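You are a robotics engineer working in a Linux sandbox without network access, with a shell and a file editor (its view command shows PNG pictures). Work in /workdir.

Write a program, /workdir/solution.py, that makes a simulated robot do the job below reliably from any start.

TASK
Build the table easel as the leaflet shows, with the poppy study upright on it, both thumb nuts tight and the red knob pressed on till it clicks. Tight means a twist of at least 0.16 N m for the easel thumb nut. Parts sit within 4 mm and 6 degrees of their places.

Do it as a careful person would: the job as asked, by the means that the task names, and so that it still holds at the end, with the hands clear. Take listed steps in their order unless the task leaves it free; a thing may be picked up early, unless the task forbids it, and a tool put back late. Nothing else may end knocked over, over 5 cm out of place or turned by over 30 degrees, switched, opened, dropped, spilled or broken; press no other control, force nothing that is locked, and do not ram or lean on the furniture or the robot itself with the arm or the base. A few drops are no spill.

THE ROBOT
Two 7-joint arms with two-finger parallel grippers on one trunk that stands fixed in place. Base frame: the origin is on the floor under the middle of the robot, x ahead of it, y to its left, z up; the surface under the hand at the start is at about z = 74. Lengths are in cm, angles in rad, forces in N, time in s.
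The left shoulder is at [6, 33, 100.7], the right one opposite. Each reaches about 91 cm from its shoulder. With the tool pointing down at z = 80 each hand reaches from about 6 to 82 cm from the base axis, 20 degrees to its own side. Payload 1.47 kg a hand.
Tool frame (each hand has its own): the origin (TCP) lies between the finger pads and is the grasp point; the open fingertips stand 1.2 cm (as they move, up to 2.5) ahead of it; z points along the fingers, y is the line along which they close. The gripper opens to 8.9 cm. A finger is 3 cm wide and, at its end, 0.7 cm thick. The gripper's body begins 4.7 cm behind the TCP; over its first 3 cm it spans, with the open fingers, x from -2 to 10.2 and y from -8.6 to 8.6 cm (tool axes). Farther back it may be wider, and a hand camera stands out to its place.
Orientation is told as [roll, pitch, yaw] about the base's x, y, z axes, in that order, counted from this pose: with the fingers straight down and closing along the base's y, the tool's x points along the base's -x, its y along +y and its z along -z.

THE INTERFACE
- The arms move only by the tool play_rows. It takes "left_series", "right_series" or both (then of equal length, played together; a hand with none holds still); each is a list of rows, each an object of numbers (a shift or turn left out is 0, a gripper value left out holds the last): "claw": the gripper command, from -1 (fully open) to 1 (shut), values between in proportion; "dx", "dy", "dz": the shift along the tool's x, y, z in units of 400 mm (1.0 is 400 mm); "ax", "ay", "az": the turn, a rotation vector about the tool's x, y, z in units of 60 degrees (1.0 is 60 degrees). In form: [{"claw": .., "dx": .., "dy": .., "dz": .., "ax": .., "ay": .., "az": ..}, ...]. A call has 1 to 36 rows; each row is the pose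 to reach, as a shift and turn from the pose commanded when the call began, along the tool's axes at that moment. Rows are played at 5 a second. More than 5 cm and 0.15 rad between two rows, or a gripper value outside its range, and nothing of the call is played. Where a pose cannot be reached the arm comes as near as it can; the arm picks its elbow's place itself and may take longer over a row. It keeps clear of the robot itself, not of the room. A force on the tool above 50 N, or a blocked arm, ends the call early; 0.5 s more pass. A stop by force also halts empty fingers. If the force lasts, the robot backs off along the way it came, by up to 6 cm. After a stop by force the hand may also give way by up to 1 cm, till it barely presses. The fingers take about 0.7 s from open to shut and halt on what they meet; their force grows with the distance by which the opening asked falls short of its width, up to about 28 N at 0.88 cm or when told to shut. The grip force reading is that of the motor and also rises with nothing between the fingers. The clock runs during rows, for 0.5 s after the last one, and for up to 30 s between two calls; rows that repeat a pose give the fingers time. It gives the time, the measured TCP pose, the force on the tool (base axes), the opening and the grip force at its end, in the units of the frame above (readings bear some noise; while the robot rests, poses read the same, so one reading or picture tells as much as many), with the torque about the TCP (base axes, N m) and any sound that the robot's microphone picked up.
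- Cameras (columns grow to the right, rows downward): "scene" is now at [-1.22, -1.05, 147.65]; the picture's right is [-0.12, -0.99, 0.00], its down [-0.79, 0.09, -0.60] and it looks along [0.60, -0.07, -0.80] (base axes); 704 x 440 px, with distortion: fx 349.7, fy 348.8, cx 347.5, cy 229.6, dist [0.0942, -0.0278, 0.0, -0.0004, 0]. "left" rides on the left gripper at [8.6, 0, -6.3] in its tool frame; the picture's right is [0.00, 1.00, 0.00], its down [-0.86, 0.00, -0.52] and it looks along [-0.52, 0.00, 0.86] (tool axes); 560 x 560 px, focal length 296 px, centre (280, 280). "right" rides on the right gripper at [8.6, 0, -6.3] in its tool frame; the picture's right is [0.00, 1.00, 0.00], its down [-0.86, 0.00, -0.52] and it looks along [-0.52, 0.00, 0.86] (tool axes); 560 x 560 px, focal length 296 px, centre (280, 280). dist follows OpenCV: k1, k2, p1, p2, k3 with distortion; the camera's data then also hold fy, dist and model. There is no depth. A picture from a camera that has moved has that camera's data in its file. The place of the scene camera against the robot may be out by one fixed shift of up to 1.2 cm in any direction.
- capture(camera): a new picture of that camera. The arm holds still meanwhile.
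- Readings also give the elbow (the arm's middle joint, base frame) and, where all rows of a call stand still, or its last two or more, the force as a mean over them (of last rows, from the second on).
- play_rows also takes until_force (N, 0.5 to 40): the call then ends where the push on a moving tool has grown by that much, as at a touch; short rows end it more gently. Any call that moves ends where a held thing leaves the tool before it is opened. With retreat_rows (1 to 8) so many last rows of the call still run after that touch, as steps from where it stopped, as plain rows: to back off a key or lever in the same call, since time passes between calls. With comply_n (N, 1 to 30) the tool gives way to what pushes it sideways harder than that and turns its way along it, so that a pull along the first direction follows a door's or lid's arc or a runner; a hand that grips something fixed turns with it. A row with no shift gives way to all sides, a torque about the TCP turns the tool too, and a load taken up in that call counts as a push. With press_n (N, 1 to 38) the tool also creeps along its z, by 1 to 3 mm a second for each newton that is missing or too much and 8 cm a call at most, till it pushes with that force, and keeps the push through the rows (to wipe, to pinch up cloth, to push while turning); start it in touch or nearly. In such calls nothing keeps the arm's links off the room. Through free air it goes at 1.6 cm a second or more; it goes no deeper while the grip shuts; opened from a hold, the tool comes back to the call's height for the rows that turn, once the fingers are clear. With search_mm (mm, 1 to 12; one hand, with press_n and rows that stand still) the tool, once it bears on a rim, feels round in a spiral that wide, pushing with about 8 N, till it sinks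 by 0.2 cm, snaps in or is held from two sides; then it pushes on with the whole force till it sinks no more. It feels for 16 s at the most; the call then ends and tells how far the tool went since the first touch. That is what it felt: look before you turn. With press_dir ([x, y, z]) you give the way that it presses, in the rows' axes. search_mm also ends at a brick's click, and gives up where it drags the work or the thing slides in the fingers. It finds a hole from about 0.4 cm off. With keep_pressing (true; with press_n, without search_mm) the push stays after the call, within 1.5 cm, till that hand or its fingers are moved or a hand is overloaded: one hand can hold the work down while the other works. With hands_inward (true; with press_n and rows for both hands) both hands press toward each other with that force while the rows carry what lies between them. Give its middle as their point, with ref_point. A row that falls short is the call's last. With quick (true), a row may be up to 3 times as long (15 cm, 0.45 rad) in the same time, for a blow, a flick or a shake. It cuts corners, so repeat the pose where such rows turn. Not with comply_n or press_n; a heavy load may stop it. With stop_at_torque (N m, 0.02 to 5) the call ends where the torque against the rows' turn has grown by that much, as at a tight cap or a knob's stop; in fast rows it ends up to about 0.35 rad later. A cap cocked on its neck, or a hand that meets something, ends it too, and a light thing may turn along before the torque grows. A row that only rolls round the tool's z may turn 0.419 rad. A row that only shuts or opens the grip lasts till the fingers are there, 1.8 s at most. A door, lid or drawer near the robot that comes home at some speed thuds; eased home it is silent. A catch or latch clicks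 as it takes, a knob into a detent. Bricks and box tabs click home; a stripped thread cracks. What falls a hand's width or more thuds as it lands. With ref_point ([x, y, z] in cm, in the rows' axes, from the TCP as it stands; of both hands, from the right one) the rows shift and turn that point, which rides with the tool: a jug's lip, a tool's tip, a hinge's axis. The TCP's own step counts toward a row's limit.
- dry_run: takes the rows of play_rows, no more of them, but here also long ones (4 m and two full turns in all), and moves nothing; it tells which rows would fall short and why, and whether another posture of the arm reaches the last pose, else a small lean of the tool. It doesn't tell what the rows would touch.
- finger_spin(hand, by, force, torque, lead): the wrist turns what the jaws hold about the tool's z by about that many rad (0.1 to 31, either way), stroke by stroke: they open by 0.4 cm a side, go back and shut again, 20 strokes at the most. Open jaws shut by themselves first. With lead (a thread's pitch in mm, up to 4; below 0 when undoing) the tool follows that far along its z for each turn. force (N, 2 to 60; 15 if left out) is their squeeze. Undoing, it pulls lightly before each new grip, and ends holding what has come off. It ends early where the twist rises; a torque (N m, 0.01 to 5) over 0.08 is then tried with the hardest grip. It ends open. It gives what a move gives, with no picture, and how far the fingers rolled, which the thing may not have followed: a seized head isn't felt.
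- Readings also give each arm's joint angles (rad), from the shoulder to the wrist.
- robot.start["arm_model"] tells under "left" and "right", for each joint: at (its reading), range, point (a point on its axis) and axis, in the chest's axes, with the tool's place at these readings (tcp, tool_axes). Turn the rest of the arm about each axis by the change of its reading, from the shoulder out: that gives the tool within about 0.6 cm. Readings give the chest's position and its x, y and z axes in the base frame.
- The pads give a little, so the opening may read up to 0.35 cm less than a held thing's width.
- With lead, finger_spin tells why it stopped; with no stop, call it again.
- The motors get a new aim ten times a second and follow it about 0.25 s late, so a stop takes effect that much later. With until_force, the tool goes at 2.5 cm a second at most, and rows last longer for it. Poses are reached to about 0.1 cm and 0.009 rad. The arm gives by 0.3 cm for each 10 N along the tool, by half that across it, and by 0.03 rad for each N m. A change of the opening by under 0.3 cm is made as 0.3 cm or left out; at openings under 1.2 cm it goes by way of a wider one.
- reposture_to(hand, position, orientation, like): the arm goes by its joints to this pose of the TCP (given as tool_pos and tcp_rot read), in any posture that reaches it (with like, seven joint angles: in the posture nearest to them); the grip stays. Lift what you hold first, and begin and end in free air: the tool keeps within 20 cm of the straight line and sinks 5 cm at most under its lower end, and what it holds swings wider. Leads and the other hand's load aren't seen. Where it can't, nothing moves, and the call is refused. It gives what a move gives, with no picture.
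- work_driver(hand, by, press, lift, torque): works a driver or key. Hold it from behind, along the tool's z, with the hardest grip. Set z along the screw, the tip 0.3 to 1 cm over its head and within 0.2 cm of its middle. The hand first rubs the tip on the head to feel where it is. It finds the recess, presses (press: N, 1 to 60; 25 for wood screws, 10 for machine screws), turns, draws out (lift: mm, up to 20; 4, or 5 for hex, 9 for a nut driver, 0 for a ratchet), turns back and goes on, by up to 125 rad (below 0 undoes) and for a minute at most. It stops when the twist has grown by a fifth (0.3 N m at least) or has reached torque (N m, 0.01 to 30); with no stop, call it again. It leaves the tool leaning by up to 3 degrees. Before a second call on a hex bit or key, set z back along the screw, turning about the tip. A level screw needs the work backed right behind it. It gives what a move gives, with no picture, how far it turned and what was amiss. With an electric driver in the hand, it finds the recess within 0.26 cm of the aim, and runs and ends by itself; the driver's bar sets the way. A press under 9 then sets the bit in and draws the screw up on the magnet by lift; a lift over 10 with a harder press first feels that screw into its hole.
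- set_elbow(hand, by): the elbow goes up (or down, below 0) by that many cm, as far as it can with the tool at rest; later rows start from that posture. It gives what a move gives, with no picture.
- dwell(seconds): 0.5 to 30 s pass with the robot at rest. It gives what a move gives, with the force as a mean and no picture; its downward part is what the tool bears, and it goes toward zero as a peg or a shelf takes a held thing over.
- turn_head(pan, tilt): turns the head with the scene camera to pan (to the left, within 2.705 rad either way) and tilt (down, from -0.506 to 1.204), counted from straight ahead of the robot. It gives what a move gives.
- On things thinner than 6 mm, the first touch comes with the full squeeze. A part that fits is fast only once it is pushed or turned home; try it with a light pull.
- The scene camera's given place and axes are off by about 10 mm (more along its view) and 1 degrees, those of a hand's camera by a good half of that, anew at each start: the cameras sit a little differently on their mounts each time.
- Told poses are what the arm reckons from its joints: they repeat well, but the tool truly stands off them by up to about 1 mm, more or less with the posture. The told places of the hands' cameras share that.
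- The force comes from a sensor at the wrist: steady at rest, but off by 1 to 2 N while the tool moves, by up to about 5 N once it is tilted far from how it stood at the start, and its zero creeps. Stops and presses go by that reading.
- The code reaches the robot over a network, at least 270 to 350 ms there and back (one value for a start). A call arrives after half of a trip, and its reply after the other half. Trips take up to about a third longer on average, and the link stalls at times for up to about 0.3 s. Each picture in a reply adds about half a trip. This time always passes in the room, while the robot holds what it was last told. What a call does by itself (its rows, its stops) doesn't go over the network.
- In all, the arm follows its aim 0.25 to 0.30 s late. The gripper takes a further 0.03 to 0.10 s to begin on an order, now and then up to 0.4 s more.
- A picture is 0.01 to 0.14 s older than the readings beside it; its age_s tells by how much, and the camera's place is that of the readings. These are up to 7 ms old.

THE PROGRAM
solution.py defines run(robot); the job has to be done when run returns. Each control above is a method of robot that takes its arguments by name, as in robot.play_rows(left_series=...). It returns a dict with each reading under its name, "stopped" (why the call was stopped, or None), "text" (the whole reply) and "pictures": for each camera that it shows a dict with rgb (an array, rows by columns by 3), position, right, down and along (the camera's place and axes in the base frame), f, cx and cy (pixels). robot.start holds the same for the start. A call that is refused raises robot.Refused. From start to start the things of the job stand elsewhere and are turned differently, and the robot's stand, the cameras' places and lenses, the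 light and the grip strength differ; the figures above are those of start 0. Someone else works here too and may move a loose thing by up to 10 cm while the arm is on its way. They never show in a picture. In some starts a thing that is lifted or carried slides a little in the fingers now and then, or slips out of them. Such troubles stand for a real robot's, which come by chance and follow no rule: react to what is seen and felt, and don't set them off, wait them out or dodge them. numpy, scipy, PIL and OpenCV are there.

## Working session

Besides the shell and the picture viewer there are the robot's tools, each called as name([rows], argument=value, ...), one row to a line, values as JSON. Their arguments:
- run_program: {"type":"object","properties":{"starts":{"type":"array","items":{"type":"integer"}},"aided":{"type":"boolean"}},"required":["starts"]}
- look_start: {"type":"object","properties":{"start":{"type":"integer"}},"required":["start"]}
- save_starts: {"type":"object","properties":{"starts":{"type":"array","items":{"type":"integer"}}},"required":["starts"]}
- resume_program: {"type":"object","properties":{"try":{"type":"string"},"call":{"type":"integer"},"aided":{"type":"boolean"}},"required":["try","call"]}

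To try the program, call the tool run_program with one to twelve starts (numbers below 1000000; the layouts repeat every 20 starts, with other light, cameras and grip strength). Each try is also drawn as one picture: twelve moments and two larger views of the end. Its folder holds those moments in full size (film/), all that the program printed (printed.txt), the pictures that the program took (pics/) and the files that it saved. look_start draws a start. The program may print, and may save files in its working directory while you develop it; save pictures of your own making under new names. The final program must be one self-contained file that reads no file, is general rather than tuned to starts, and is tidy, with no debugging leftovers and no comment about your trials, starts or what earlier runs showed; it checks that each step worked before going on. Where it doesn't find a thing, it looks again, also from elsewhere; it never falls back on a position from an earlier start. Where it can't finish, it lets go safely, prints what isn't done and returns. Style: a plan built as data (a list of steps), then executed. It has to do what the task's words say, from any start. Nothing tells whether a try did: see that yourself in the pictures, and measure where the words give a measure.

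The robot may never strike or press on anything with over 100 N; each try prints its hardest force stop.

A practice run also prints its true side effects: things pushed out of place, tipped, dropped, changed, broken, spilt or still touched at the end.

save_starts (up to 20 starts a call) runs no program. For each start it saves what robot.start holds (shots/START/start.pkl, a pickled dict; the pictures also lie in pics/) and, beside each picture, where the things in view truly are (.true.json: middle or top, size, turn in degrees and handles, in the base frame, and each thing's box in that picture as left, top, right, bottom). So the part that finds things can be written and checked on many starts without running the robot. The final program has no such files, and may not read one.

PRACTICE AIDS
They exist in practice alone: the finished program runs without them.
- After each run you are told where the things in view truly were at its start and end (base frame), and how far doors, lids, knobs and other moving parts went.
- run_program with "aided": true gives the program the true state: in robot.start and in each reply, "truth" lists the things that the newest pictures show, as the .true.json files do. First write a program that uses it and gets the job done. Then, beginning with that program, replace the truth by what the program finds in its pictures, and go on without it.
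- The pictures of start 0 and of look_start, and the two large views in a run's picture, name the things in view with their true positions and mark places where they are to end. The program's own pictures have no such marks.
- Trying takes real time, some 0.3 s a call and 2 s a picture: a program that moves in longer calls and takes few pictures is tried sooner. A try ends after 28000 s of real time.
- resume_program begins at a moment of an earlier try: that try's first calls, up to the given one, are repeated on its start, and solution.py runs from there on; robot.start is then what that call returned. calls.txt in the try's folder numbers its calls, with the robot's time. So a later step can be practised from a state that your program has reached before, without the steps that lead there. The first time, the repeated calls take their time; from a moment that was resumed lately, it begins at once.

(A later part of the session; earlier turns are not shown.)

```bash
cd /workdir; python3 - <<'E'
s=open('src/g_scene.py').read()
s=s.replace('''                own = Boxes.join(shape.core.at(T @ rest @ offset) for shape, offset in group[1:])
''','').replace('view.robot + cores + own','view.robot + cores')
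s=s.replace('''        self.near_edge = 15.0

''','''        self.near_edge = 15.0

    def room(self):
        """The table, the wall behind it, the robot's own stand and the clutter on the far left."""
        edge = self.near_edge
        return Boxes.of(((edge - 1, -78, 60), (120, 130, TABLE)), ((edge + 70, -99, 60), (130, 130, 200)),
                        ((-12, -50, 60), (15, 50, 76)), ((-10, -9, 60), (6, 9, 160)),
                        ((edge + 35, 50, 60), (120, 130, 102)), ((-50, -140, 60), (130, -90, 200)))

    def loose(self):
        """The parts that are not yet built in."""
        return [t for t in self.known() if t.kind.grips and t is not self.base and not t.carrier]

''')
s=s.replace('''        self.things = [Thing(KINDS[name]) for name in self.STOCK]
''','''        self.things = [Thing(KINDS[name]) for name in self.STOCK]
''')
open('src/g_scene.py','w').write(s)
s=open('src/f_parts.py').read()
s=s.replace('(0, -2.3, -1.25)','(0, -2.35, -1.25)')
open('src/f_parts.py','w').write(s)
s=open('src/a_math.py').read()
s=s.replace('''    def clearance(self, others, enough=3.0):''','''    def touch(self, others, within=0.0):
        return bool((self.clearance(others, within + 0.1) < within).any())

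    def clearance(self, others, enough=3.0):''')
s=s.replace('''def wrapped(''','''def along(T, way, shares):
    """The pose, or each of the poses, shifted by each share of a vector."""
    poses = np.repeat(np.asarray(T)[..., None, :, :], len(shares), -3)
    poses[..., :3, 3] += np.outer(shares, way)
    return poses


def wrapped(''')
open('src/a_math.py','w').write(s)
E
cat > src/h_motion.py <<'E'
# ---------------------------------------------------------------------------- planning moves

@dataclass(eq=False)
class Stance:
    """How an arm meets a part: the tool's pose there, and its pose and posture on the approach."""
    arm: Arm
    grip: Grip
    T: np.ndarray
    hover: np.ndarray
    q: np.ndarray
    cost: float
    tag: int = 0

    def sweep(self):
        """The room that the arm takes from the approach to the part."""
        linkage, way = self.arm.linkage, self.hover[:3, 3] - self.T[:3, 3]
        q = np.vstack([self.q, linkage.follow(self.q[None], self.T[None])[0]])
        hand = hand_boxes(self.grip.width + 2 * self.grip.play)
        return linkage.links(q) + hand.at(along(self.T, way, np.linspace(0, 1, 4)))


def seconds(q, other):
    """About how long an arm takes between two postures."""
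    return abs(q - other).max(-1) / 0.75


class Mover:
    """Plans and makes the arms' moves through free air."""

    def __init__(self, robot, scene):
        self.scene = scene
        self.arms = [Arm(robot, "left"), Arm(robot, "right")]
        self.feet = Boxes.join(Boxes.of(((-8, -8, -27), (8, 8, 8))).at(pose(arm.linkage.shoulder))
                               for arm in self.arms)
        self.random = np.random.default_rng(1)

    def other(self, arm):
        return self.arms[arm is self.arms[0]]

    def obstacles(self, arm):
        return self.scene.room() + self.scene.boxes([arm.load])

    def postures(self, arm, tools, obstacles, way=None):
        """The easiest clear posture for each tool pose, and its cost: infinite if there is none.
        With a way, the posture is that for the pose shifted by it, and must lead back."""
        best, costs = np.zeros((len(tools), 7)), np.full(len(tools), np.inf)
        if not len(tools):
            return best, costs
        linkage = arm.linkage
        index, q = linkage.solve(tools)
        cost = np.zeros(len(index))
        for share in (0, 0.5, 1) if len(index) and way is not None else [0] * bool(len(index)):
            if share:
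                q, reached = linkage.follow(q, along(tools[index], way, [share])[:, 0], 5)
                cost[~reached] = np.inf
            room = linkage.links(q).clearance(obstacles, 3).reshape(-1, 4).min(1)
            cost += np.where(room > 1, 0.05 * (3 - room), np.inf)
            cost += linkage.strain(q)[0] / (1 if way is None else 3)
        cost += 0.08 * seconds(q, arm.joints)
        for k in np.argsort(-cost):
            best[index[k]], costs[index[k]] = q[k], cost[k]
        return best, costs

    def stances(self, wishes, parts, way, without):
        """Stances for the wishes (arm, grip) on a part at any of its poses, coming from way.
        Each is tagged with the index of its pose."""
        room, things = self.scene.room() + self.feet, self.scene.boxes(without)
        shares = np.linspace(0, 1, int(np.linalg.norm(way) / 2.5) + 2)
        clear = {}
        for grip in {grip: None for _, grip in wishes}:
            hand = hand_boxes(grip.width + 2 * grip.play)
            tools = np.reshape(parts, (-1, 4, 4)) @ grip.T
            tags = np.flatnonzero((tools[:, 2, 2] < 0.05) & (hand.at(tools).clearance(room, 0.2)
                                  .reshape(len(tools), -1).min(1) > 0.05))
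            gaps = hand.at(along(tools[tags], way, shares)).clearance(things, 1.3)
            gaps = gaps.reshape(len(tags), len(shares), len(hand)).min(2)
            clear[grip] = [(tag, tools[tag], grip.cost + 1.5 * max(0.7 - gap.min(), 0))
                           for tag, gap in zip(tags, gaps) if gap.min() > 0.08 and gap[-1] > 0.6]
        found = []
        for arm in self.arms:
            options = [(grip, *entry) for who, grip in wishes if who is arm for entry in clear[grip]]
            q, costs = self.postures(arm, np.array([o[2] for o in options]),
                                     self.scene.room() + things, way)
            found += [Stance(arm, grip, T, pose(way) @ T, q[k], cost + costs[k], tag)
                      for k, (grip, tag, T, cost) in enumerate(options) if costs[k] < np.inf]
        return sorted(found, key=lambda stance: stance.cost)

    def gaps(self, arm, q, obstacles):
        """Tool poses for the postures, and the least gap between arm and obstacles in each."""
        tools = arm.linkage.forward(q)[0]
        hand = arm.hand().at(tools).clearance(obstacles + self.feet, 3.5)
        links = arm.linkage.links(q).clearance(obstacles, 3.5)
        return tools, np.minimum(hand.reshape(len(q), -1).min(1), links.reshape(len(q), -1).min(1))

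    def passable(self, arm, a, b, obstacles):
        """Whether the joints can go straight from one posture to another."""
        tools, gaps = self.gaps(arm, np.linspace(a, b, int(abs(b - a).max() / 0.05) + 3), obstacles)
        p = tools[:, :3, 3]
        gone = np.r_[0, np.cumsum(np.linalg.norm(np.diff(p, axis=0), axis=1))]
        needed = np.minimum(gaps[0] + 0.15 * gone, gaps[-1] + 0.15 * (gone[-1] - gone)) - 0.4
        stray = np.linalg.norm(p - np.linspace(p[0], p[-1], len(p)), axis=1).max()
        tilted = arm.load and arm.load.kind.keep_level and (tools @ arm.load.local)[:, 2, 2].min() < 0.9
        return ((gaps > np.clip(needed, 0.2, 3.2)).all() and stray < 18 and not tilted
                and p[:, 2].min() > min(p[0, 2], p[-1, 2]) - 4)

    def raised(self, arm, q):
        """The posture, and the same with the hand higher up or drawn in."""
        T = arm.linkage.forward(q[None])[0][0]
        inward = unit((arm.linkage.shoulder - T[:3, 3]) * (1, 1, 0))
        ways = [7 * Z, 15 * Z + 4 * inward, 24 * Z + 12 * inward, 4 * Z - 12 * T[:3, 2]]
        goals = np.array([pose(way) @ T for way in ways])
        others, reached = arm.linkage.follow(np.tile(q, (len(goals), 1)), goals, 10)
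        return [q] + list(others[reached])

    def route(self, arm, q, obstacles):
        """The quickest clear list of postures that leads to q, or None."""
        starts, ends = self.raised(arm, arm.joints), self.raised(arm, q)
        high = [np.r_[(arm.joints[0] + q[0]) / 2, lean, 0, elbow, 0, elbow - lean, roll]
                for lean, elbow in ((-0.25, 1.8), (-0.7, 1.3))
                for roll in ((arm.joints[6] + q[6]) / 2, arm.joints[6], q[6])]
        nodes = starts + ends + high
        first, last = range(len(starts)), range(len(starts), len(starts) + len(ends))
        routes = [list(dict.fromkeys([0, a, *middle, b, last[0]])) for a in first for b in last
                  for middle in [[]] + [[k] for k in range(last[-1] + 1, len(nodes))]]
        routes.sort(key=lambda r: sum(1.2 + seconds(nodes[a], nodes[b]) for a, b in zip(r, r[1:])))
        roomy = self.gaps(arm, np.array(nodes), obstacles)[1] > 2
        roomy[[0, last[0]]] = True
        passable = functools.cache(lambda a, b: self.passable(arm, nodes[a], nodes[b], obstacles))
        for route in routes:
            if roomy[route].all() and all(passable(a, b) for a, b in zip(route, route[1:])):
                return [nodes[k] for k in route[1:]]
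        return None

    def travel(self, arm, goal, q, needed=None):
        """Takes the tool to the goal in posture q. The other arm makes way unless it holds a part;
        needed is further room that it must not take up."""
        other = self.other(arm)
        self.withdraw(arm)
        taken = other.boxes()
        blocked = (arm.linkage.links(q[None]) + arm.hand().at(goal) + (needed or Boxes())).touch(taken, 2.5)
        route = None if blocked else self.route(arm, q, self.obstacles(arm) + taken)
        if route is None and not other.load:
            self.retire(other)
            route = self.route(arm, q, self.obstacles(arm) + other.boxes())
        if route is None:
            raise Trouble(f"there is no clear way for the {arm.side} arm")
        for stop in route[:-1]:
            arm.swing(arm.linkage.forward(stop[None])[0][0], stop)
        arm.swing(goal, q)

    def retire(self, arm):
        """Takes an arm out of the way, to its own side."""
        self.withdraw(arm)
        spot = pose((32, np.sign(arm.linkage.shoulder[1]) * 44, 108), DOWN)
        tools = np.array([spot @ turn(Z, k * PI / 6) for k in range(12)])
        obstacles = self.obstacles(arm) + self.other(arm).boxes()
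        if gap(pose(spot[:3, 3]), pose(arm.tool[:3, 3]))[0] > 3:
            q, costs = self.postures(arm, tools, obstacles)
            best = np.argmin(costs + 0.3 * seconds(q, arm.joints))
            route = self.route(arm, q[best], obstacles) if costs[best] < np.inf else None
            if route is None:
                raise Trouble(f"the {arm.side} arm cannot make way")
            for stop in route:
                arm.swing(arm.linkage.forward(stop[None])[0][0], stop)

    def withdraw(self, arm, wanted=0.5):
        """Backs the hand out in a straight line, if it stands close to anything."""
        obstacles = self.obstacles(arm) + self.other(arm).boxes()
        now = arm.hand().at(arm.tool).clearance(obstacles).min()
        if now >= wanted:
            return
        back, inward = -arm.tool[:3, 2], unit((arm.linkage.shoulder - arm.tool[:3, 3]) * (1, 1, 0))
        lengths, options = np.arange(1.0, 21.0), []
        for rank, way in enumerate(unit([back, Z, back + Z, back + 0.5 * inward, Z + inward, inward])):
            tools = along(arm.tool, way, lengths)
            q, reached = arm.linkage.follow(np.tile(arm.joints, (len(tools), 1)), tools, 8)
            gaps = arm.hand().at(tools).clearance(obstacles).reshape(len(tools), -1).min(1)
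            links = arm.linkage.links(q).clearance(obstacles).reshape(len(tools), -1).min(1)
            worst = np.minimum.accumulate(np.where(reached, np.minimum(gaps, links), -9))
            merit = np.minimum(gaps, 2.2) + 8 * np.minimum(worst - min(now, 0.25), 0)
            options += zip(merit - 0.03 * lengths - 0.1 * rank, tools)
        arm.move(max(options, key=lambda option: option[0])[1], step=2.5)

    def viewpoint(self, arm, point, taken, flaw, reach=(15, 25), heights=(0.25, 1.15)):
        """A tool pose and posture from which the arm's camera sees a point, with the arm clear of
        the taken room. flaw(tool) rates what the picture would lack."""
        n, random = 500, self.random
        bearing, height = random.uniform(-PI, PI, n), random.uniform(*heights, n)
        out = np.column_stack([np.cos(bearing) * np.cos(height), np.sin(bearing) * np.cos(height),
                               np.sin(height)])
        sight = unit(random.normal(size=(n, 3)) * 0.12 - out)
        right = unit(np.cross(random.normal(size=(n, 3)) * 0.8 - Z, sight))
        cameras = np.tile(SAME, (n, 1, 1))
        cameras[:, :3] = np.stack([right, np.cross(sight, right), sight,
                                   point + out * random.uniform(*reach, (n, 1))], 2)
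        tools = np.vstack([[arm.tool], cameras @ inv(CAMERA)])
        obstacles = self.obstacles(arm) + taken
        gaps = arm.hand().at(tools).clearance(obstacles + self.feet, 2.5)
        clear = (gaps.reshape(len(tools), -1).min(1) > 2.2) & (tools[:, 2, 2] < 0.1)
        here = clear[0] and not arm.linkage.links(arm.joints[None]).touch(obstacles, 1.5)
        tools = tools[1:][clear[1:]][:160]
        q, costs = self.postures(arm, tools, obstacles + taken.grown(1.5))
        costs += 0.3 + 0.05 * seconds(q, arm.joints)
        options = [(costs[k] + flaw(tools[k]), tools[k], q[k])
                   for k in np.argsort(costs)[:30] if costs[k] < np.inf]
        options += [(flaw(arm.tool), arm.tool, None)] * bool(here)
        LOG("viewpoints", len(tools), len(options), np.sort([o[0] for o in options])[:3])
        return [option[1:] for option in sorted(options, key=lambda option: option[0])]

    def take_viewpoint(self, arm, *arguments, **options):
        for tool, q in self.viewpoint(arm, *arguments, **options)[:6]:
            try:
                if q is not None:
                    self.travel(arm, tool, q)
                return True
            except Trouble as trouble:
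                LOG("viewpoint failed:", trouble)
                if arm.reply["stopped"]:
                    raise
        return False


E
python3 - <<'E'
s=open('/workdir/src/f_parts.py').read()
s=s.replace('''    axis: np.ndarray = None

''','''    axis: np.ndarray = None
    keep_level: bool = False

''')
s=s.replace('''-0.35: 0.5, 0: 0.5}), axis=Z),''','''-0.35: 0.5, 0: 0.5}),
         axis=Z, keep_level=True),''')
open('/workdir/src/f_parts.py','w').write(s)
E
```

```text
(no output)
```

```bash
cd /workdir; python3 - <<'E'
s=open('src/d_vision.py').read()
a=s.index('class Guess:'); b=s.index('def resolve')
s=s[:a]+'''class Guess:
    """A pose, with what is expected of it: a home pose and the covariance of a twist from there."""

    def __init__(self, T=SAME, cm=0.1, rad=0.01):
        self.T = self.nominal = T
        self.doubt(cm, rad)

    def doubt(self, cm, rad, loose=1):
        """Opens the pose to a new fit. In the directions marked loose it is expected where it
        last was, in the others where it nominally belongs."""
        self.home = self.nominal @ from_twist(to_twist(inv(self.nominal) @ self.T) * loose)
        self.cov = np.diag(np.r_[np.ones(3) * cm, np.ones(3) * rad] ** 2)


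'''+s[b:]
s=s.replace('''    before = [g.T.copy() for g in free]
''','').replace('to_twist(inv(T) @ g.T) for T, g in zip(before, free)','to_twist(inv(g.home) @ g.T) for g in free')
s=s.replace('''        g.cov = cov[6 * k:6 * k + 6, 6 * k:6 * k + 6]
''','''        g.home, g.cov = g.T, cov[6 * k:6 * k + 6, 6 * k:6 * k + 6]
''')
open('src/d_vision.py','w').write(s)
s=open('src/g_scene.py').read()
s=s.replace('''                mount.T, mount.cov = M, cov
''','''                mount.T, mount.home, mount.cov = M, M, cov
''').replace('''            mount.T, mount.cov = (fitted[k], start[k][1] / 9) if fitted else start[k]
''','''            mount.T, mount.cov = (fitted[k], start[k][1] / 9) if fitted else start[k]
            mount.home = mount.T
''')
s=s.replace('''class Scene:
''','''    def doubt(self, wide=1.0):
        """Opens the guess to a new fit, as far as the thing can have moved where it is."""
        if isinstance(self.carrier, Arm):
            self.guess.doubt((0.1 * wide, 0.07, 0.1 * wide), (0.015, 0.03 * wide, 0.015),
                             (1, 0, 1, 0, 1, 0))
        elif self.carrier:
            self.guess.doubt((0.05 * wide, 0.05 * wide, 0.08 * wide), 0.015 * wide, 0.7)
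        else:
            swing = min(0.2 / self.shape.body.half[0].max(), 0.08)
            self.guess.doubt((0.15 * wide, 0.15 * wide, 0.04), (0.003, 0.003, swing * wide),
                             (1, 1, 0, 0, 0, 1))


class Scene:
''').replace('''inv(pivot) @ local


    def doubt''','''inv(pivot) @ local

    def doubt''')
s=s.replace('''    def chart_table(''','''    def measure(self, views, things, wide=1.0):
        """Fits the things to the views, the first within wider bounds; tells for each the share
        of its edges that were found. With two views the hands' poses are adjusted as well."""
        for thing in things:
            thing.doubt(wide if thing is things[0] else 1.0)
        drifts = [view.chain[1] for view in views] if len(views) > 1 else []
        seen = [self.sightings(thing, views) for thing in things]
        rough = [(g, 4 * g.cov) for g in drifts] + [(t.guess, t.guess.cov) for t in things[::-1]]
        fit(sum(seen, []), [t.guess for t in things] + drifts, rough)
        LOG("measured", [(t.kind.name, [len(x) for x in s], round(support(s), 2)) for t, s in zip(things, seen)], SHOW(views, sum(seen, [])))
        return [support(s) for s in seen]

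    def chart_table(''')
open('src/g_scene.py','w').write(s)
s=open('src/h_motion.py').read()
s=s.replace('''        other = self.other(arm)
        self.withdraw(arm)
''','''        other = self.other(arm)
        self.withdraw(arm)
        self.spread(arm)
''')
s=s.replace('''        arm.swing(goal, q)

''','''        arm.swing(goal, q)
        self.spread(arm)

    def spread(self, arm):
        """Opens an empty hand wide, out of its camera's way, where there is room."""
        obstacles = self.obstacles(arm) + self.other(arm).boxes()
        if not arm.load and not hand_boxes(WIDE_OPEN).at(arm.tool).touch(obstacles, 0.8):
            arm.set_fingers(WIDE_OPEN)

''')
open('src/h_motion.py','w').write(s)
E
cat > src/i_handle.py <<'E'
# ---------------------------------------------------------------------------- handling parts

class Handler(Mover):
    """Finds loose parts, takes them up and sets them down."""
    LIFT = 8 * Z

    def look(self, *arms):
        return [arm.capture(self.other(arm)) for arm in arms]

    def overview(self, arm, spots):
        """Pictures straight down, or nearly so, from camera positions with the hand's yaw and lean."""
        views = []
        for position, yaw, lean in spots:
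            T = pose(axes=DOWN) @ turn(Z, yaw) @ turn(Y, lean)
            tools = np.array([shift(*(position - (T @ CAMERA)[:3, 3]))
                              @ T @ turn(Z, slack) for slack in (0, 0.4, -0.4)])
            q, costs = self.postures(arm, tools, self.obstacles(arm))
            best = np.argmin(costs + (0, 1, 1))
            if costs[best] < np.inf:
                self.travel(arm, tools[best], q[best])
                views += self.look(arm)
        return views

    def survey(self, aside=0.0):
        """Pictures of the whole table from both hands."""
        views = []
        for arm, y, side in zip(self.arms, (14, -30), (1, -1)):
            views += self.overview(arm, [((31, y + aside, 116), 0, 0.25),
                                         ((44, y - aside, 116), side * PI / 2, 0.25),
                                         ((60, y + aside, 116), PI, 0.54)])
        return views

    def views_round(self, point, height=32):
        """Pictures of a place on the table from three sides."""
        arm = self.arms[bool(point[1] < -4)]
        out = (point - arm.linkage.shoulder) * (1, 1, 0)
        middle = arm.linkage.shoulder * (1, 1, 0) + unit(out) * np.clip(np.linalg.norm(out), 32, 58)
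        bearing = -np.arctan2(out[1], out[0])
        spots = []
        for swing, lean in ((PI, 0.54), (PI / 2, 0.3), (-PI / 2, 0.3)):
            side = (pose(axes=DOWN) @ turn(Z, bearing + swing))[:3, 0]
            spots.append((middle + (TABLE + height) * Z + side * (0.54 - lean) * height,
                          bearing + swing, lean))
        return self.overview(arm, spots)

    def take_stock(self):
        """Calibrates the cameras and finds everything, looking again for what is missing."""
        scene, views = self.scene, []
        for aside in (0, 9, -9):
            views += self.survey(aside)
            if not scene.base.guess and scene.calibrate(views):
                for arm in self.arms[::-1]:
                    x, y = scene.base.T[:2, 3]
                    views += self.overview(arm, [((min(x - 3, 62), y, 106), PI, 0.54)])
                scene.calibrate(views)
            if scene.base.guess:
                scene.chart_table(views)
                scene.take_stock(views)
                scene.refine(views)
                scene.chart_table(views)
            LOG("missing", [t.kind.name for t in scene.things if not t.guess])
            if len(scene.known()) == len(scene.things):
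                return
        raise Trouble("not found: " + ", ".join(t.kind.name for t in scene.things if not t.guess))

    def relocate(self, thing, near):
        """Looks for a thing that is not where it was thought to be."""
        thing.guess, thing.carrier, views = None, None, []
        for more in (lambda: self.views_round(near), self.survey, lambda: self.survey(9)):
            views += more()
            if self.scene.find(thing, views, ways=None):
                LOG("found again:", thing.kind.name, thing.T[:3, 3])
                return
        raise Trouble(f"the {thing.kind.name} cannot be found")

    def picks(self, thing, wishes):
        """Stances for taking a thing where it is."""
        parts = [thing.T @ T for T in thing.kind.turns]
        return self.stances(wishes, parts, self.LIFT, [thing])

    def sight(self, arm, thing):
        """Measures a loose thing from where the hand stands; tells whether it is there."""
        guess, before, views = thing.guess, thing.guess.T, self.look(arm)
        for wide in (1.5, 4):
            guess.T = before
            if self.scene.measure(views, [thing], wide)[0] > 0.55:
                return True
        guess.T = before
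        return False

    def grasp(self, thing, stance):
        """Closes the hand on a thing. If a look shows it elsewhere, it is only found again."""
        arm, grip = stance.arm, stance.grip
        LOG("grasp", thing.kind.name, arm.side, thing.kind.grips.index(grip), round(stance.cost, 2), stance.T[:3, 3])
        self.travel(arm, stance.hover, stance.q, stance.sweep())
        if not self.sight(arm, thing):
            self.relocate(thing, thing.T[:3, 3])
            return False
        part = thing.T @ thing.kind.turns[stance.tag]
        if thing.kind.axis is not None:
            part = pose(part[:3, 3], aligned(stance.T @ inv(grip.T), part, thing.kind.axis))
        goal = part @ grip.T
        LOG("off by", gap(goal, stance.T))
        if (gap(goal, stance.T) > np.array([1.0, 0.2])).any():
            return False
        sides = hand_boxes(grip.width + 2 * grip.play + 2).at(along(goal, self.LIFT, [0.35, 0.6]))
        above = pose(self.LIFT * (1 if sides.touch(self.scene.boxes([thing]), 0.5) else 0.6)) @ goal
        arm.move(above, opening=grip.width + 2 * grip.play)
        if not arm.move(goal, step=0.5, until_force=5):
            arm.move(above)
            raise Trouble(f"the fingers met something on their way to the {thing.kind.name}")
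        arm.set_fingers(0)
        if not -0.5 < arm.opening - grip.width < 0.3:
            self.let_go(arm, grip)
            raise Trouble(f"the fingers did not close on the {thing.kind.name}")
        pads = shift(0, 0, finger_reach(grip.width) - 0.7)
        thing.set(inv(arm.tool) @ part, arm, pads)
        arm.load, arm.grip = thing, grip
        return True

    def take(self, thing, stance):
        """Grasps and lifts a thing, and sees how it sits in the fingers."""
        if not self.grasp(thing, stance):
            return False
        arm = stance.arm
        arm.move(pose(Z) @ arm.aim, pose(self.LIFT) @ arm.aim)
        self.check_load(arm)
        return True

    def check_load(self, arm, *others):
        """Measures the held thing anew, with any things that it is to meet."""
        thing = arm.load
        if arm.opening < arm.grip.width - 0.6:
            raise Trouble(f"the {thing.kind.name} is no longer in the fingers")
        views = self.look(arm, self.other(arm)) if others else self.look(arm)
        before, results = thing.guess.T, []
        for wide in (1, 3, 7):
            thing.guess.T = before
            results.append((self.scene.measure(views, [thing, *others], wide)[0] - 0.02 * wide,
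                            thing.guess.T))
            if results[-1][0] > 0.62:
                break
        thing.guess.T = max(results, key=lambda result: result[0])[1]
        LOG("in hand", to_twist(inv(thing.guess.nominal) @ thing.guess.T))

    def held(self, arm):
        """The grip that the hand has on its load, as last seen."""
        return Grip(inv(arm.load.local), arm.grip.width, 0, arm.grip.play)

    def let_go(self, arm, grip):
        arm.load = None
        arm.set_fingers(min(grip.width + 2 * grip.play, WIDE_OPEN))
        self.withdraw(arm, 1.5)

    def set_down(self, arm, stance):
        """Carries the load to a stance over the table and leaves it there."""
        thing = arm.load
        self.travel(arm, stance.hover, stance.q, stance.sweep())
        part = stance.T @ inv(stance.grip.T)
        self.check_load(arm)
        goal = part @ inv(thing.local)
        arm.move(pose(2 * Z) @ goal, pose(0.8 * Z) @ goal, step=2.5)
        arm.move(pose(-0.3 * Z) @ goal, step=0.12, until_force=2.5)
        thing.set(part)
        self.let_go(arm, arm.grip)

    def spots(self, thing, keep_out):
        """Free places on the table for a thing, the likeliest to serve first."""
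        scene, kind = self.scene, thing.kind
        x, y = np.mgrid[scene.near_edge + 4:72:3, -54:34:3].reshape(2, -1)
        points = np.column_stack([x, y, np.full(len(x), TABLE)])
        reach = np.min([np.linalg.norm((points - arm.linkage.shoulder)[:, :2], axis=1)
                        for arm in self.arms], 0)
        cost = 0.03 * np.linalg.norm(points - thing.T[:3, 3], axis=1) + ((reach - 46) / 14) ** 2
        yaws = np.arange(12) * PI / 6 if kind.axis is not Z else [0]
        poses = np.array([pose(p) @ turn(Z, yaw) @ kind.rests[0] for p in points for yaw in yaws])
        boxes = kind.shape.body.at(poses)
        gaps = np.minimum(boxes.clearance(scene.boxes([thing])), boxes.clearance(keep_out) + 1.5)
        cells = np.clip(Chart.cells(boxes.grown(0.8).corners()), 0, np.array(Chart.SIZE) - 1)
        gaps[~ndimage.binary_erosion(scene.bare, iterations=5)[cells[..., 0], cells[..., 1]].all(1)] = 0
        gaps = gaps.reshape(len(poses), -1).min(1)
        cost = np.repeat(cost, len(yaws)) + 0.5 * (3 - gaps) + self.random.uniform(0, 0.6, len(poses))
        order = np.argsort(cost)
        return poses[order[gaps[order] > 1.5]]

    def putting(self, thing, nows, laters, keep_out):
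        """A stance for setting a thing down with one of the wishes in nows (with their costs),
        such that one of those in laters can take it up again."""
        spots, turns = self.spots(thing, keep_out), thing.kind.turns
        size = 24 if len(turns) < 8 else 4
        for first in range(0, min(len(spots), 8 * size), size):
            parts = [T @ spin for T in spots[first:first + size] for spin in turns]
            again = {}
            for s in self.stances(laters, parts, self.LIFT, [thing])[::-1]:
                again[s.tag // len(turns)] = s.cost + laters[s.arm, s.grip]
            parts = [T for k, T in enumerate(parts) if k // len(turns) in again]
            options = [(s.cost + nows[s.arm, s.grip] + again[sorted(again)[s.tag // len(turns)]], s)
                       for s in (self.stances(nows, parts, self.LIFT, [thing]) if parts else [])]
            if options:
                return min(options, key=lambda option: option[0])[1]
        raise Trouble(f"there is no free place for the {thing.kind.name}")

    def set_aside(self, arm, laters, keep_out):
        self.set_down(arm, self.putting(arm.load, {(arm, self.held(arm)): 0}, laters, keep_out))

    def shift_thing(self, thing, laters, keep_out):
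        """Moves a loose thing to a place from which one of the wishes in laters can take it."""
        for _ in range(3):
            picks = {}
            for s in self.picks(thing, list(itertools.product(self.arms, thing.kind.grips)))[::-1]:
                picks[s.arm, s.grip] = s
            if not picks:
                raise Trouble(f"no hand can get at the {thing.kind.name}")
            nows = {wish: s.cost for wish, s in sorted(picks.items(), key=lambda p: p[1].cost)[:6]}
            put = self.putting(thing, nows, laters, keep_out)
            if self.take(thing, picks[put.arm, put.grip]):
                part = put.T @ inv(put.grip.T)
                found = self.stances([(put.arm, self.held(put.arm))], [part], self.LIFT, [thing])
                if found:
                    self.set_down(put.arm, found[0])
                else:
                    self.set_aside(put.arm, laters, keep_out)
                return
        raise Trouble(f"the {thing.kind.name} could not be taken up")

    def handy(self, kind):
        """The wishes with which a kind of part is usually built in."""
        return {(arm, grip): grip.cost for arm in self.arms for grip in kind.grips if grip.cost < 0.5}

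    def clear(self, boxes, keep_out):
        """Moves the loose parts that lie within the boxes to places outside keep_out."""
        for thing in self.scene.loose():
            if thing.shape.hull.at(thing.T).touch(boxes):
                LOG("clearing", thing.kind.name)
                self.shift_thing(thing, self.handy(thing.kind), keep_out + boxes)


E
cat > src/j_build.py <<'E'
# ---------------------------------------------------------------------------- the plan

@dataclass(eq=False)
class Step:
    """One step of the leaflet.

    seat: the part's pose on the base. approach: where it comes from, in the base's axes.
    gates: the holes or posts that it meets on the way, each as a list of (point on the part,
    name of an earlier step, point on that step's part). way: its direction of travel, in its own
    axes. finish: the Builder method that brings it home from the last gate.
    """
    name: str
    kind: str
    seat: np.ndarray = None
    approach: tuple = ()
    gates: tuple = ()
    finish: str = "bottom_out"
    way: tuple = (0, 0, -1)
    drop: float = 0.0


FOOT = 0.6    # height of the uprights' and the mast's feet in the base
O = (0, 0, 0)
SIDES = (("right", 7.5), ("left", -7.5))
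PLAN = [
    Step("base", "base"),
    *(Step(f"{side} upright", "upright", shift(x, 2, FOOT), (0, 0, 5.2),
           [[(O, "base", (x, 2, 2.8))]]) for side, x in SIDES),
    *(Step(f"{side} brace", "brace", shift(x, 4.825, 0.8), (0, 1.8, 5),
           [[((0, 0.225, 0), "base", (x, 5.05, 2.8))]]) for side, x in SIDES),
    *(Step(f"{side} pin", "pin", shift(x, 2, FOOT + 5.6), (0, -6.4, 0),
           [[((0, 2.6, 0), f"{side} upright", (0, -0.8, 5.6))]], "slide_home", (0, 1, 0))
      for side, x in SIDES),
    Step("ledge", "ledge", shift(0, 1.05, FOOT + 6), (0, 0, 16),
         [[((x, 0.95, 0), f"{side} upright", (0, 0, 17.3)) for side, x in SIDES]]),
    Step("mast", "mast", shift(0, 2, FOOT), (0, 0, 10.7),
         [[(O, "ledge", (0, 0.95, 1.4))], [(O, "base", (0, 2, 2.8))]]),
    Step("cross rail", "rail", shift(0, 2, FOOT + 17.3), (0, 0, 9.3),
         [[(O, "mast", (0, 0, 23.6))],
          [((x, 0, 0), f"{side} upright", (0, 0, 19.7)) for side, x in SIDES]]),
    *(Step(f"{side} washer", "washer", shift(x, 2, FOOT + 18.5), (0, 0, 4),
           [[(O, f"{side} upright", (0, 0, 19.7))]], drop=0.35) for side, x in SIDES),
    *(Step(f"{side} thumb nut", "nut", shift(x, 2, FOOT + 18.8), (0, 0, 4),
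           [[(O, f"{side} upright", (0, 0, 19.7))]], "screw_down") for side, x in SIDES),
    Step("poppy study", "study", shift(0, -0.62, FOOT + 7.42) @ turn(X, -0.08), (0, -2, 4),
         [[(O, "ledge", (0, -1.65, 2.2))]]),
    Step("top clamp", "clamp", shift(0, 1.5, FOOT + 20.5), (0, 0, 6.2),
         [[((0, 0.5, 0.6), "mast", (0, 0, 23.6))]]),
    Step("red knob", "knob", shift(0, 2, FOOT + 23.6), (0, 0, 3.6),
         [[(O, "mast", (0, 0, 24.4))]], "click_on"),
    Step("water pot", "pot", shift(-7, -5, 0.8), (0, -1, 5), [[(O, "base", (-7, -5, 2.8))]]),
    Step("brush beaker", "beaker", shift(7, -5, 0.8), (0, -1, 5), [[(O, "base", (7, -5, 2.8))]]),
]


# ---------------------------------------------------------------------------- building

def flat(x, y, yaw):
    return shift(x, y, TABLE) @ turn(Z, yaw)


class Builder(Handler):
    """Carries out the steps of the plan."""
    WORK_ROOM = Boxes.of(((-16, -20, 0), (16, 14, 9)))
    STANDOFF = 0.45

    def __init__(self, robot):
        super().__init__(robot, Scene())
        self.built = {}
        self.site = None

    # ---- the base is turned side-on to the robot, so that one hand has each of its faces

    def base_tracks(self):
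        """Ways for the base to a place that suits the hands, as rows of (x, y, yaw), with costs."""
        T = self.scene.base.T
        start, share = np.r_[T[:2, 3], yaw_of(T)], np.linspace(0, 1, 9)[1:, None]
        goals = [self.site] if self.site is not None else itertools.product(
            np.arange(44, 60, 2.5), np.arange(-16, 6, 3.0), (-0.3, -0.15, 0, 0.15, 0.3))
        for goal in map(np.array, goals):
            ease = (((goal - (51, -6, 0)) / (6, 7, 0.25)) ** 2).sum()
            for dx, dy, turned in [(None, None, 0.5)] + list(
                    itertools.product((-8, -4), (-4, 0, 4), (0, 0.3))) + [(0, 5, 0), (0, -5, 0)]:
                via = (start + goal) / 2 if dx is None else start + (dx, dy, turned * (goal - start)[2])
                length = np.linalg.norm((via - start)[:2]) + np.linalg.norm((goal - via)[:2])
                yield (ease + 0.05 * length + 0.3 * (dx is not None),
                       np.vstack([start + share * (via - start), via + share * (goal - via)]))

    def plan_base(self):
        """The way for the base that disturbs the fewest parts and no fixture."""
        scene, base = self.scene, self.scene.base
        costs, tracks = map(np.array, zip(*self.base_tracks()))
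        poses = np.tile(SAME, (tracks[..., 0].size, 1, 1))
        poses[:, :3, :3] = Rotation.from_rotvec(tracks[..., 2].reshape(-1, 1) * Z).as_matrix()
        poses[:, :3, 3] = np.column_stack([tracks[..., :2].reshape(-1, 2), [TABLE] * len(poses)])
        swept = base.shape.hull.at(poses)
        around = self.WORK_ROOM.at(poses.reshape(len(tracks), -1, 4, 4)[:, -1])
        for thing in scene.known([base]):
            boxes = thing.shape.body.at(thing.T)
            now = base.shape.hull.at(base.T).clearance(boxes)[0]
            gaps = swept.clearance(boxes, 2).reshape(len(tracks), -1)
            movable = thing in scene.loose() and thing.kind.name not in ("study", "pin", "washer")
            costs += (gaps.min(1) < min(1.0, now - 0.2)) * (3 if movable else 100)
            if thing.kind.name in ("study", "leaflet"):
                costs += np.maximum(-around.clearance(boxes, 0), 0) ** 2
        costs += 100 * ((swept.middle - swept.extent())[:, 0].reshape(len(tracks), -1)[:, -1]
                        < scene.near_edge + 0.5)
        LOG("base track", costs.min(), tracks[costs.argmin()][[7, 15]])
        if costs.min() > 100:
            raise Trouble("there is no room to turn the base")
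        self.site = tracks[costs.argmin(), -1]
        return [flat(*row) for row in tracks[costs.argmin()]]

    def drag(self, track):
        """Drags the base along as much of the track as one grip allows."""
        base, options = self.scene.base, []
        obstacles = self.scene.room() + self.scene.boxes([base])
        for stance in self.picks(base, list(itertools.product(self.arms, base.kind.grips))):
            linkage, tools = stance.arm.linkage, np.array(track) @ stance.grip.T
            hand = hand_boxes(stance.grip.width + 2 * stance.grip.play)
            gaps = hand.at(tools).clearance(obstacles).reshape(len(tools), -1).min(1)
            q, count = linkage.follow(stance.q[None], stance.T[None])[0], 0
            for tool, room in zip(tools, gaps):
                q, reached = linkage.follow(q, tool[None], 5)
                if (not reached[0] or room < 0.4 or linkage.strain(q)[0][0] > 2
                        or linkage.links(q).touch(obstacles, 1.5)):
                    break
                count += 1
            options.append((stance.cost - 5 * count / len(track), count, stance))
        _, count, stance = min([o for o in options if o[1]] or [(0, 0, None)], key=lambda o: o[0])
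        if not count:
            raise Trouble("no hand can get at the base")
        arm = stance.arm
        swept = hand_boxes(WIDE_OPEN).at(np.array(track[:count]) @ stance.grip.T)
        if self.other(arm).boxes().touch(swept.grown(12)):
            self.retire(self.other(arm))
        if self.grasp(base, stance):
            LOG("drag", count, "of", len(track))
            try:
                lifted = [pose(0.12 * Z) @ T @ inv(base.local) for T in track[:count]]
                arm.play(arm.path(pose(0.12 * Z) @ arm.aim, *lifted, step=1.8)
                         + [pose(-0.12 * Z) @ lifted[-1]])
            finally:
                base.set(SAME, pivot=SAME)
                T = arm.tool @ inv(stance.grip.T)
                base.guess = Guess(flat(*T[:2, 3], yaw_of(T)))
                self.let_go(arm, stance.grip)
            arm.move(pose(self.LIFT / 2) @ arm.aim)
            self.spread(arm)
            if not self.sight(arm, base):
                self.relocate(base, base.T[:3, 3])

    def place_base(self):
        base = self.scene.base
        for _ in range(7):
            if self.site is not None and (gap(base.T, flat(*self.site)) < np.array([1.2, 0.08])).all():
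                base.seat, self.built["base"] = SAME, base
                return
            track = self.plan_base()
            swept = base.shape.hull.at(np.array([base.T] + track))
            self.clear(base.shape.hull.grown(0.75).at(np.array(track)),
                       swept.grown(2) + self.WORK_ROOM.at(track[-1]))
            self.drag(track)
        raise Trouble("the base could not be turned")

    # ---- fetching a part

    def seatings(self, step, wishes, without):
        """Stances for putting a part in its place."""
        base, turns = self.scene.base.T, KINDS[step.kind].turns
        seat = base @ step.seat @ pose(-step.drop * np.array(step.way))
        return self.stances(wishes, [seat @ T for T in turns], base[:3, :3] @ step.approach, without)

    def fetch(self, step):
        """Gets the step's part into a hand so that it can be put in place; gives that stance."""
        scene, kind = self.scene, KINDS[step.kind]
        wishes = [(arm, grip) for arm in self.arms for grip in kind.grips if grip.cost < 5]
        keep_out = self.WORK_ROOM.at(scene.base.T)
        for _ in range(6):
            for thing in scene.every(kind.name):
                if not thing.guess:
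                    self.relocate(thing, scene.base.T[:3, 3])
            things = [t for t in scene.loose() if t.kind is kind]
            finals = {(s.arm, s.grip): s.cost for s in self.seatings(step, wishes, things[:1] if len(things) == 1 else [])[::-1]}
            if not finals:
                blocked = self.seatings(step, wishes, scene.loose())
                if not blocked:
                    raise Trouble("no hand reaches the place")
                self.clear(blocked[0].sweep().grown(1.2), keep_out)
                continue
            options = [(s.cost + finals[s.arm, s.grip], thing, s)
                       for thing in things for s in self.picks(thing, finals)]
            if not options:
                LOG("relay", kind.name)
                self.shift_thing(things[0], finals, keep_out)
                continue
            _, thing, pick = min(options, key=lambda option: option[0])
            if self.take(thing, pick):
                found = self.seatings(step, [(pick.arm, self.held(pick.arm))], [thing])
                if found:
                    return found[0]
                self.set_aside(pick.arm, finals, keep_out)
        raise Trouble(f"no {kind.name} could be taken up in a way that serves")

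    # ---- putting it in

    def gate_pose(self, step, gate):
        """The pose in which the part just meets a gate."""
        hosts = [self.built[name] for _, name, _ in gate]
        own = np.array([point for point, _, _ in gate], float)
        theirs = np.array([moved(host.T, point) for host, (_, _, point) in zip(hosts, gate)])
        if len(gate) == 1:
            axes = (hosts[0].T @ inv(hosts[0].seat) @ step.seat)[:3, :3]
        else:
            axes = (self.scene.base.T @ step.seat)[:3, :3]
            across = (theirs[0] - theirs[1]) @ axes
            axes = axes @ turn(Z, np.arctan2(across[1], across[0]))[:3, :3]
        return pose(theirs.mean(0) - axes @ own.mean(0), axes)

    def hosts(self, gate):
        return list({self.built[name]: None for name in [n for _, n, _ in gate] + ["base"]})

    def blindness(self, tools, subjects, points, way):
        """How far, in cm, cameras on hands at these poses leave the part's place against its
        hosts in doubt, across its way. Subjects are (shape, pose), the part first."""
        fixed = Boxes.join(shape.core.at(T) for shape, T in subjects) + self.scene.boxes(
            [arm.load for arm in self.arms], "core")
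        hands = Boxes.join(hand_boxes(opening).at(tool)[:-3] for tool, opening in tools)
        total = np.tile(np.eye(3) / 0.3 ** 2, (len(points), 1, 1))
        for tool, _ in tools:
            camera = tool @ CAMERA
            eye, known = camera[:3, 3], np.tile(np.eye(3), (2, len(points), 1, 1))
            for k, (shape, T) in enumerate(subjects):
                edge, tangents = shape.outline(moved(inv(T), eye), 0.03)
                edge, tangents = moved(T, edge), tangents @ T[:3, :3].T
                local = moved(inv(camera), edge)
                keep = (abs(local[:, :2]).max(1) < 0.85 * local[:, 2]) & ~(fixed + hands).hide(edge, eye)
                pull = unit(np.cross(tangents, edge - eye)) * 500 / np.linalg.norm(local, axis=1)[:, None]
                near = keep / (1 + (np.linalg.norm(edge - points[:, None], axis=2) / 3.5) ** 2)
                known[min(k, 1)] += np.einsum("pn,ni,nj->pij", near, pull, pull)
            total += np.linalg.inv(np.linalg.inv(known).sum(0))
        across = np.eye(3) - 0.9 * np.outer(way, way)
        return np.sqrt(np.einsum("ij,pji->p", across, np.linalg.inv(total)).max())

    def watch(self, step, gate, stance):
        """Brings the free hand's camera to where it best sees the part meet the gate."""
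        arm, watcher = stance.arm, self.other(stance.arm)
        meeting = self.gate_pose(step, gate)
        way = meeting[:3, :3] @ step.way
        part = pose(-self.STANDOFF * way) @ meeting
        holder = part @ arm.load.kind.turns[stance.tag] @ inv(arm.load.local)
        points = moved(meeting, [point for point, _, _ in gate])
        subjects = [(arm.load.shape, part)] + [(host.shape, host.T) for host in self.hosts(gate)]
        taken = stance.sweep() + arm.boxes() + arm.load.shape.hull.at(part)
        spread = np.ptp(points, axis=0).max()

        def flaw(tool):
            return 40 * self.blindness([(holder, arm.opening), (tool, WIDE_OPEN)], subjects, points, way)

        if not self.take_viewpoint(watcher, points.mean(0), taken, flaw,
                                   reach=(14 + spread / 4, 24 + spread / 4)):
            raise Trouble("the free hand finds no place to watch from")

    def line_up(self, step, gate, stance):
        """Brings the part to just before a gate, by sight."""
        arm, thing = stance.arm, stance.arm.load
        own = [point for point, _, _ in gate]
        for attempt in range(5):
            self.check_load(arm, *self.hosts(gate))
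            wanted = self.gate_pose(step, gate) @ pose(-self.STANDOFF * np.array(step.way))
            now = thing.T @ inv(thing.kind.turns[stance.tag])
            off = moved(inv(wanted) @ now, own) - own
            ahead = (off @ step.way).mean()
            aside = np.linalg.norm(np.cross(off, step.way), axis=1).max()
            LOG("line up", off.round(3).tolist(), to_twist(inv(wanted) @ now)[3:])
            if aside < 0.03 + 0.015 * attempt and abs(ahead) < 0.25 and gap(wanted, now)[1] < 0.025:
                break
            goal = wanted @ inv(now) @ arm.tool
            way = wanted[:3, :3] @ step.way
            detour = [pose(way * max(ahead, -2.5)) @ goal] if ahead < -1.5 else []
            arm.move(*detour, goal, step=1.2, until_force=None) if False else arm.move(*detour, goal, step=1.2)
            ahead = 0
        return wanted[:3, :3] @ step.way, self.STANDOFF - ahead

    def push(self, arm, way, distance, force, step=0.1):
        """Moves along a way until the push grows by force; gives how far the tool went."""
        start = arm.tool[:3, 3]
        arm.move(pose(distance * way) @ arm.aim, step=step, until_force=force)
        LOG("pushed", round((arm.tool[:3, 3] - start) @ way, 2), "of", round(distance, 2))
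        return (arm.tool[:3, 3] - start) @ way

    def enter(self, step, gate, stance):
        """Gets the part into a gate; gives the way and how deep it went."""
        arm = stance.arm
        for attempt in range(4):
            way, before = self.line_up(step, gate, stance)
            depth = self.push(arm, way, before + 0.5, 3) - before
            if depth > 0.3:
                return way, depth
            arm.move(pose(-(depth + self.STANDOFF) * way) @ arm.aim)
        raise Trouble(f"the {step.kind} does not go in")

    def remaining(self, step, gate):
        """How far the part travels from a gate to its seat."""
        point, name, host_point = gate[0]
        way = step.seat[:3, :3] @ step.way
        return (moved(step.seat, point) - moved(self.built[name].seat, host_point)) @ way

    def bottom_out(self, step, stance):
        gate = step.gates[-1]
        way, depth = self.enter(step, gate, stance)
        left = self.remaining(step, gate) - step.drop - depth
        if left > 0.9:
            left -= self.push(stance.arm, way, left - 0.5, 7, step=0.4)
        left -= self.push(stance.arm, way, left + 0.4, 4)
        LOG("left", left)
        if left > 0.35:
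            raise Trouble(f"the {step.kind} is stuck on its way")

    def slide_home(self, step, stance):
        gate = step.gates[-1]
        way, depth = self.enter(step, gate, stance)
        left = self.remaining(step, gate) - depth
        if left - self.push(stance.arm, way, left, 4, step=0.25) > 0.25:
            raise Trouble(f"the {step.kind} is stuck on its way")

    def screw_down(self, step, stance):
        arm = stance.arm
        way, before = self.line_up(step, step.gates[-1], stance)
        self.push(arm, way, before + 0.5, 3)
        for _ in range(5):
            arm.command("finger_spin", hand=arm.side, by=25, lead=1.0, torque=0.22)
            arm.aim = arm.tool
            LOG(arm.reply["text"][:400], arm.tool[:3, 3], {k: v for k, v in arm.reply.items() if not k.startswith(("left", "right", "chest", "text", "pict", "truth"))})
            if arm.reply["stopped"]:
                break

    def click_on(self, step, stance):
        arm = stance.arm
        way, before = self.line_up(step, step.gates[-1], stance)
        self.push(arm, way, before + 2.0, 30)
        LOG(arm.reply["text"][:400], arm.tool[:3, 3], {k: v for k, v in arm.reply.items() if not k.startswith(("left", "right", "chest", "text", "pict", "truth"))})

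    def put_in(self, step):
        stance = self.fetch(step)
        arm, thing = stance.arm, stance.arm.load
        LOG("seating", arm.side, round(stance.cost, 2))
        self.travel(arm, stance.hover, stance.q, stance.sweep())
        for gate in step.gates:
            self.watch(step, gate, stance)
            if gate is not step.gates[-1]:
                self.enter(step, gate, stance)
        getattr(self, step.finish)(step, stance)
        thing.seat = step.seat
        thing.set(step.seat, self.scene.base, step.seat)
        self.built[step.name] = thing
        self.let_go(arm, arm.grip)
        self.spread(arm)
        self.scene.measure(self.look(*self.arms), [thing, self.scene.base], 2)
        LOG("seated", step.name, to_twist(inv(step.seat) @ thing.local))

    def do(self, step):
        if step.kind == "base":
            self.place_base()
        else:
            self.put_in(step)


E
python3 - <<'E'
s=open('/workdir/src/a_math.py').read()
s=s.replace('''def wrapped(''','''def aligned(T, other, axis):
    """The axes of T, turned just enough to share one of their own directions with the other pose."""
    a, b = T[:3, :3] @ axis, other[:3, :3] @ axis
    return turn(unit(np.cross(a, b)), np.arccos(np.clip(a @ b, -1, 1)))[:3, :3] @ T[:3, :3]


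def wrapped(''')
s=s.replace('''def wrapped(angle):''','''def wrapped(angle):''')
open('/workdir/src/a_math.py','w').write(s)
s=open('/workdir/src/j_build.py').read()
s=s.replace("            arm.move(*detour, goal, step=1.2, until_force=None) if False else arm.move(*detour, goal, step=1.2)\n","            arm.move(*detour, goal, step=1.2)\n")
open('/workdir/src/j_build.py','w').write(s)
s=open('/workdir/src/e_arm.py').read()
s=s.replace("        self.load = None\n","        self.load, self.grip = None, None\n")
open('/workdir/src/e_arm.py','w').write(s)
E
cat > devrun.py <<'E'
# development harness, appended to the sources by mk.py
import pickle, time, traceback, os
_F = open("dbg.txt", "w"); _ROBOT = [None]; _N = [0]
def _fmt(x):
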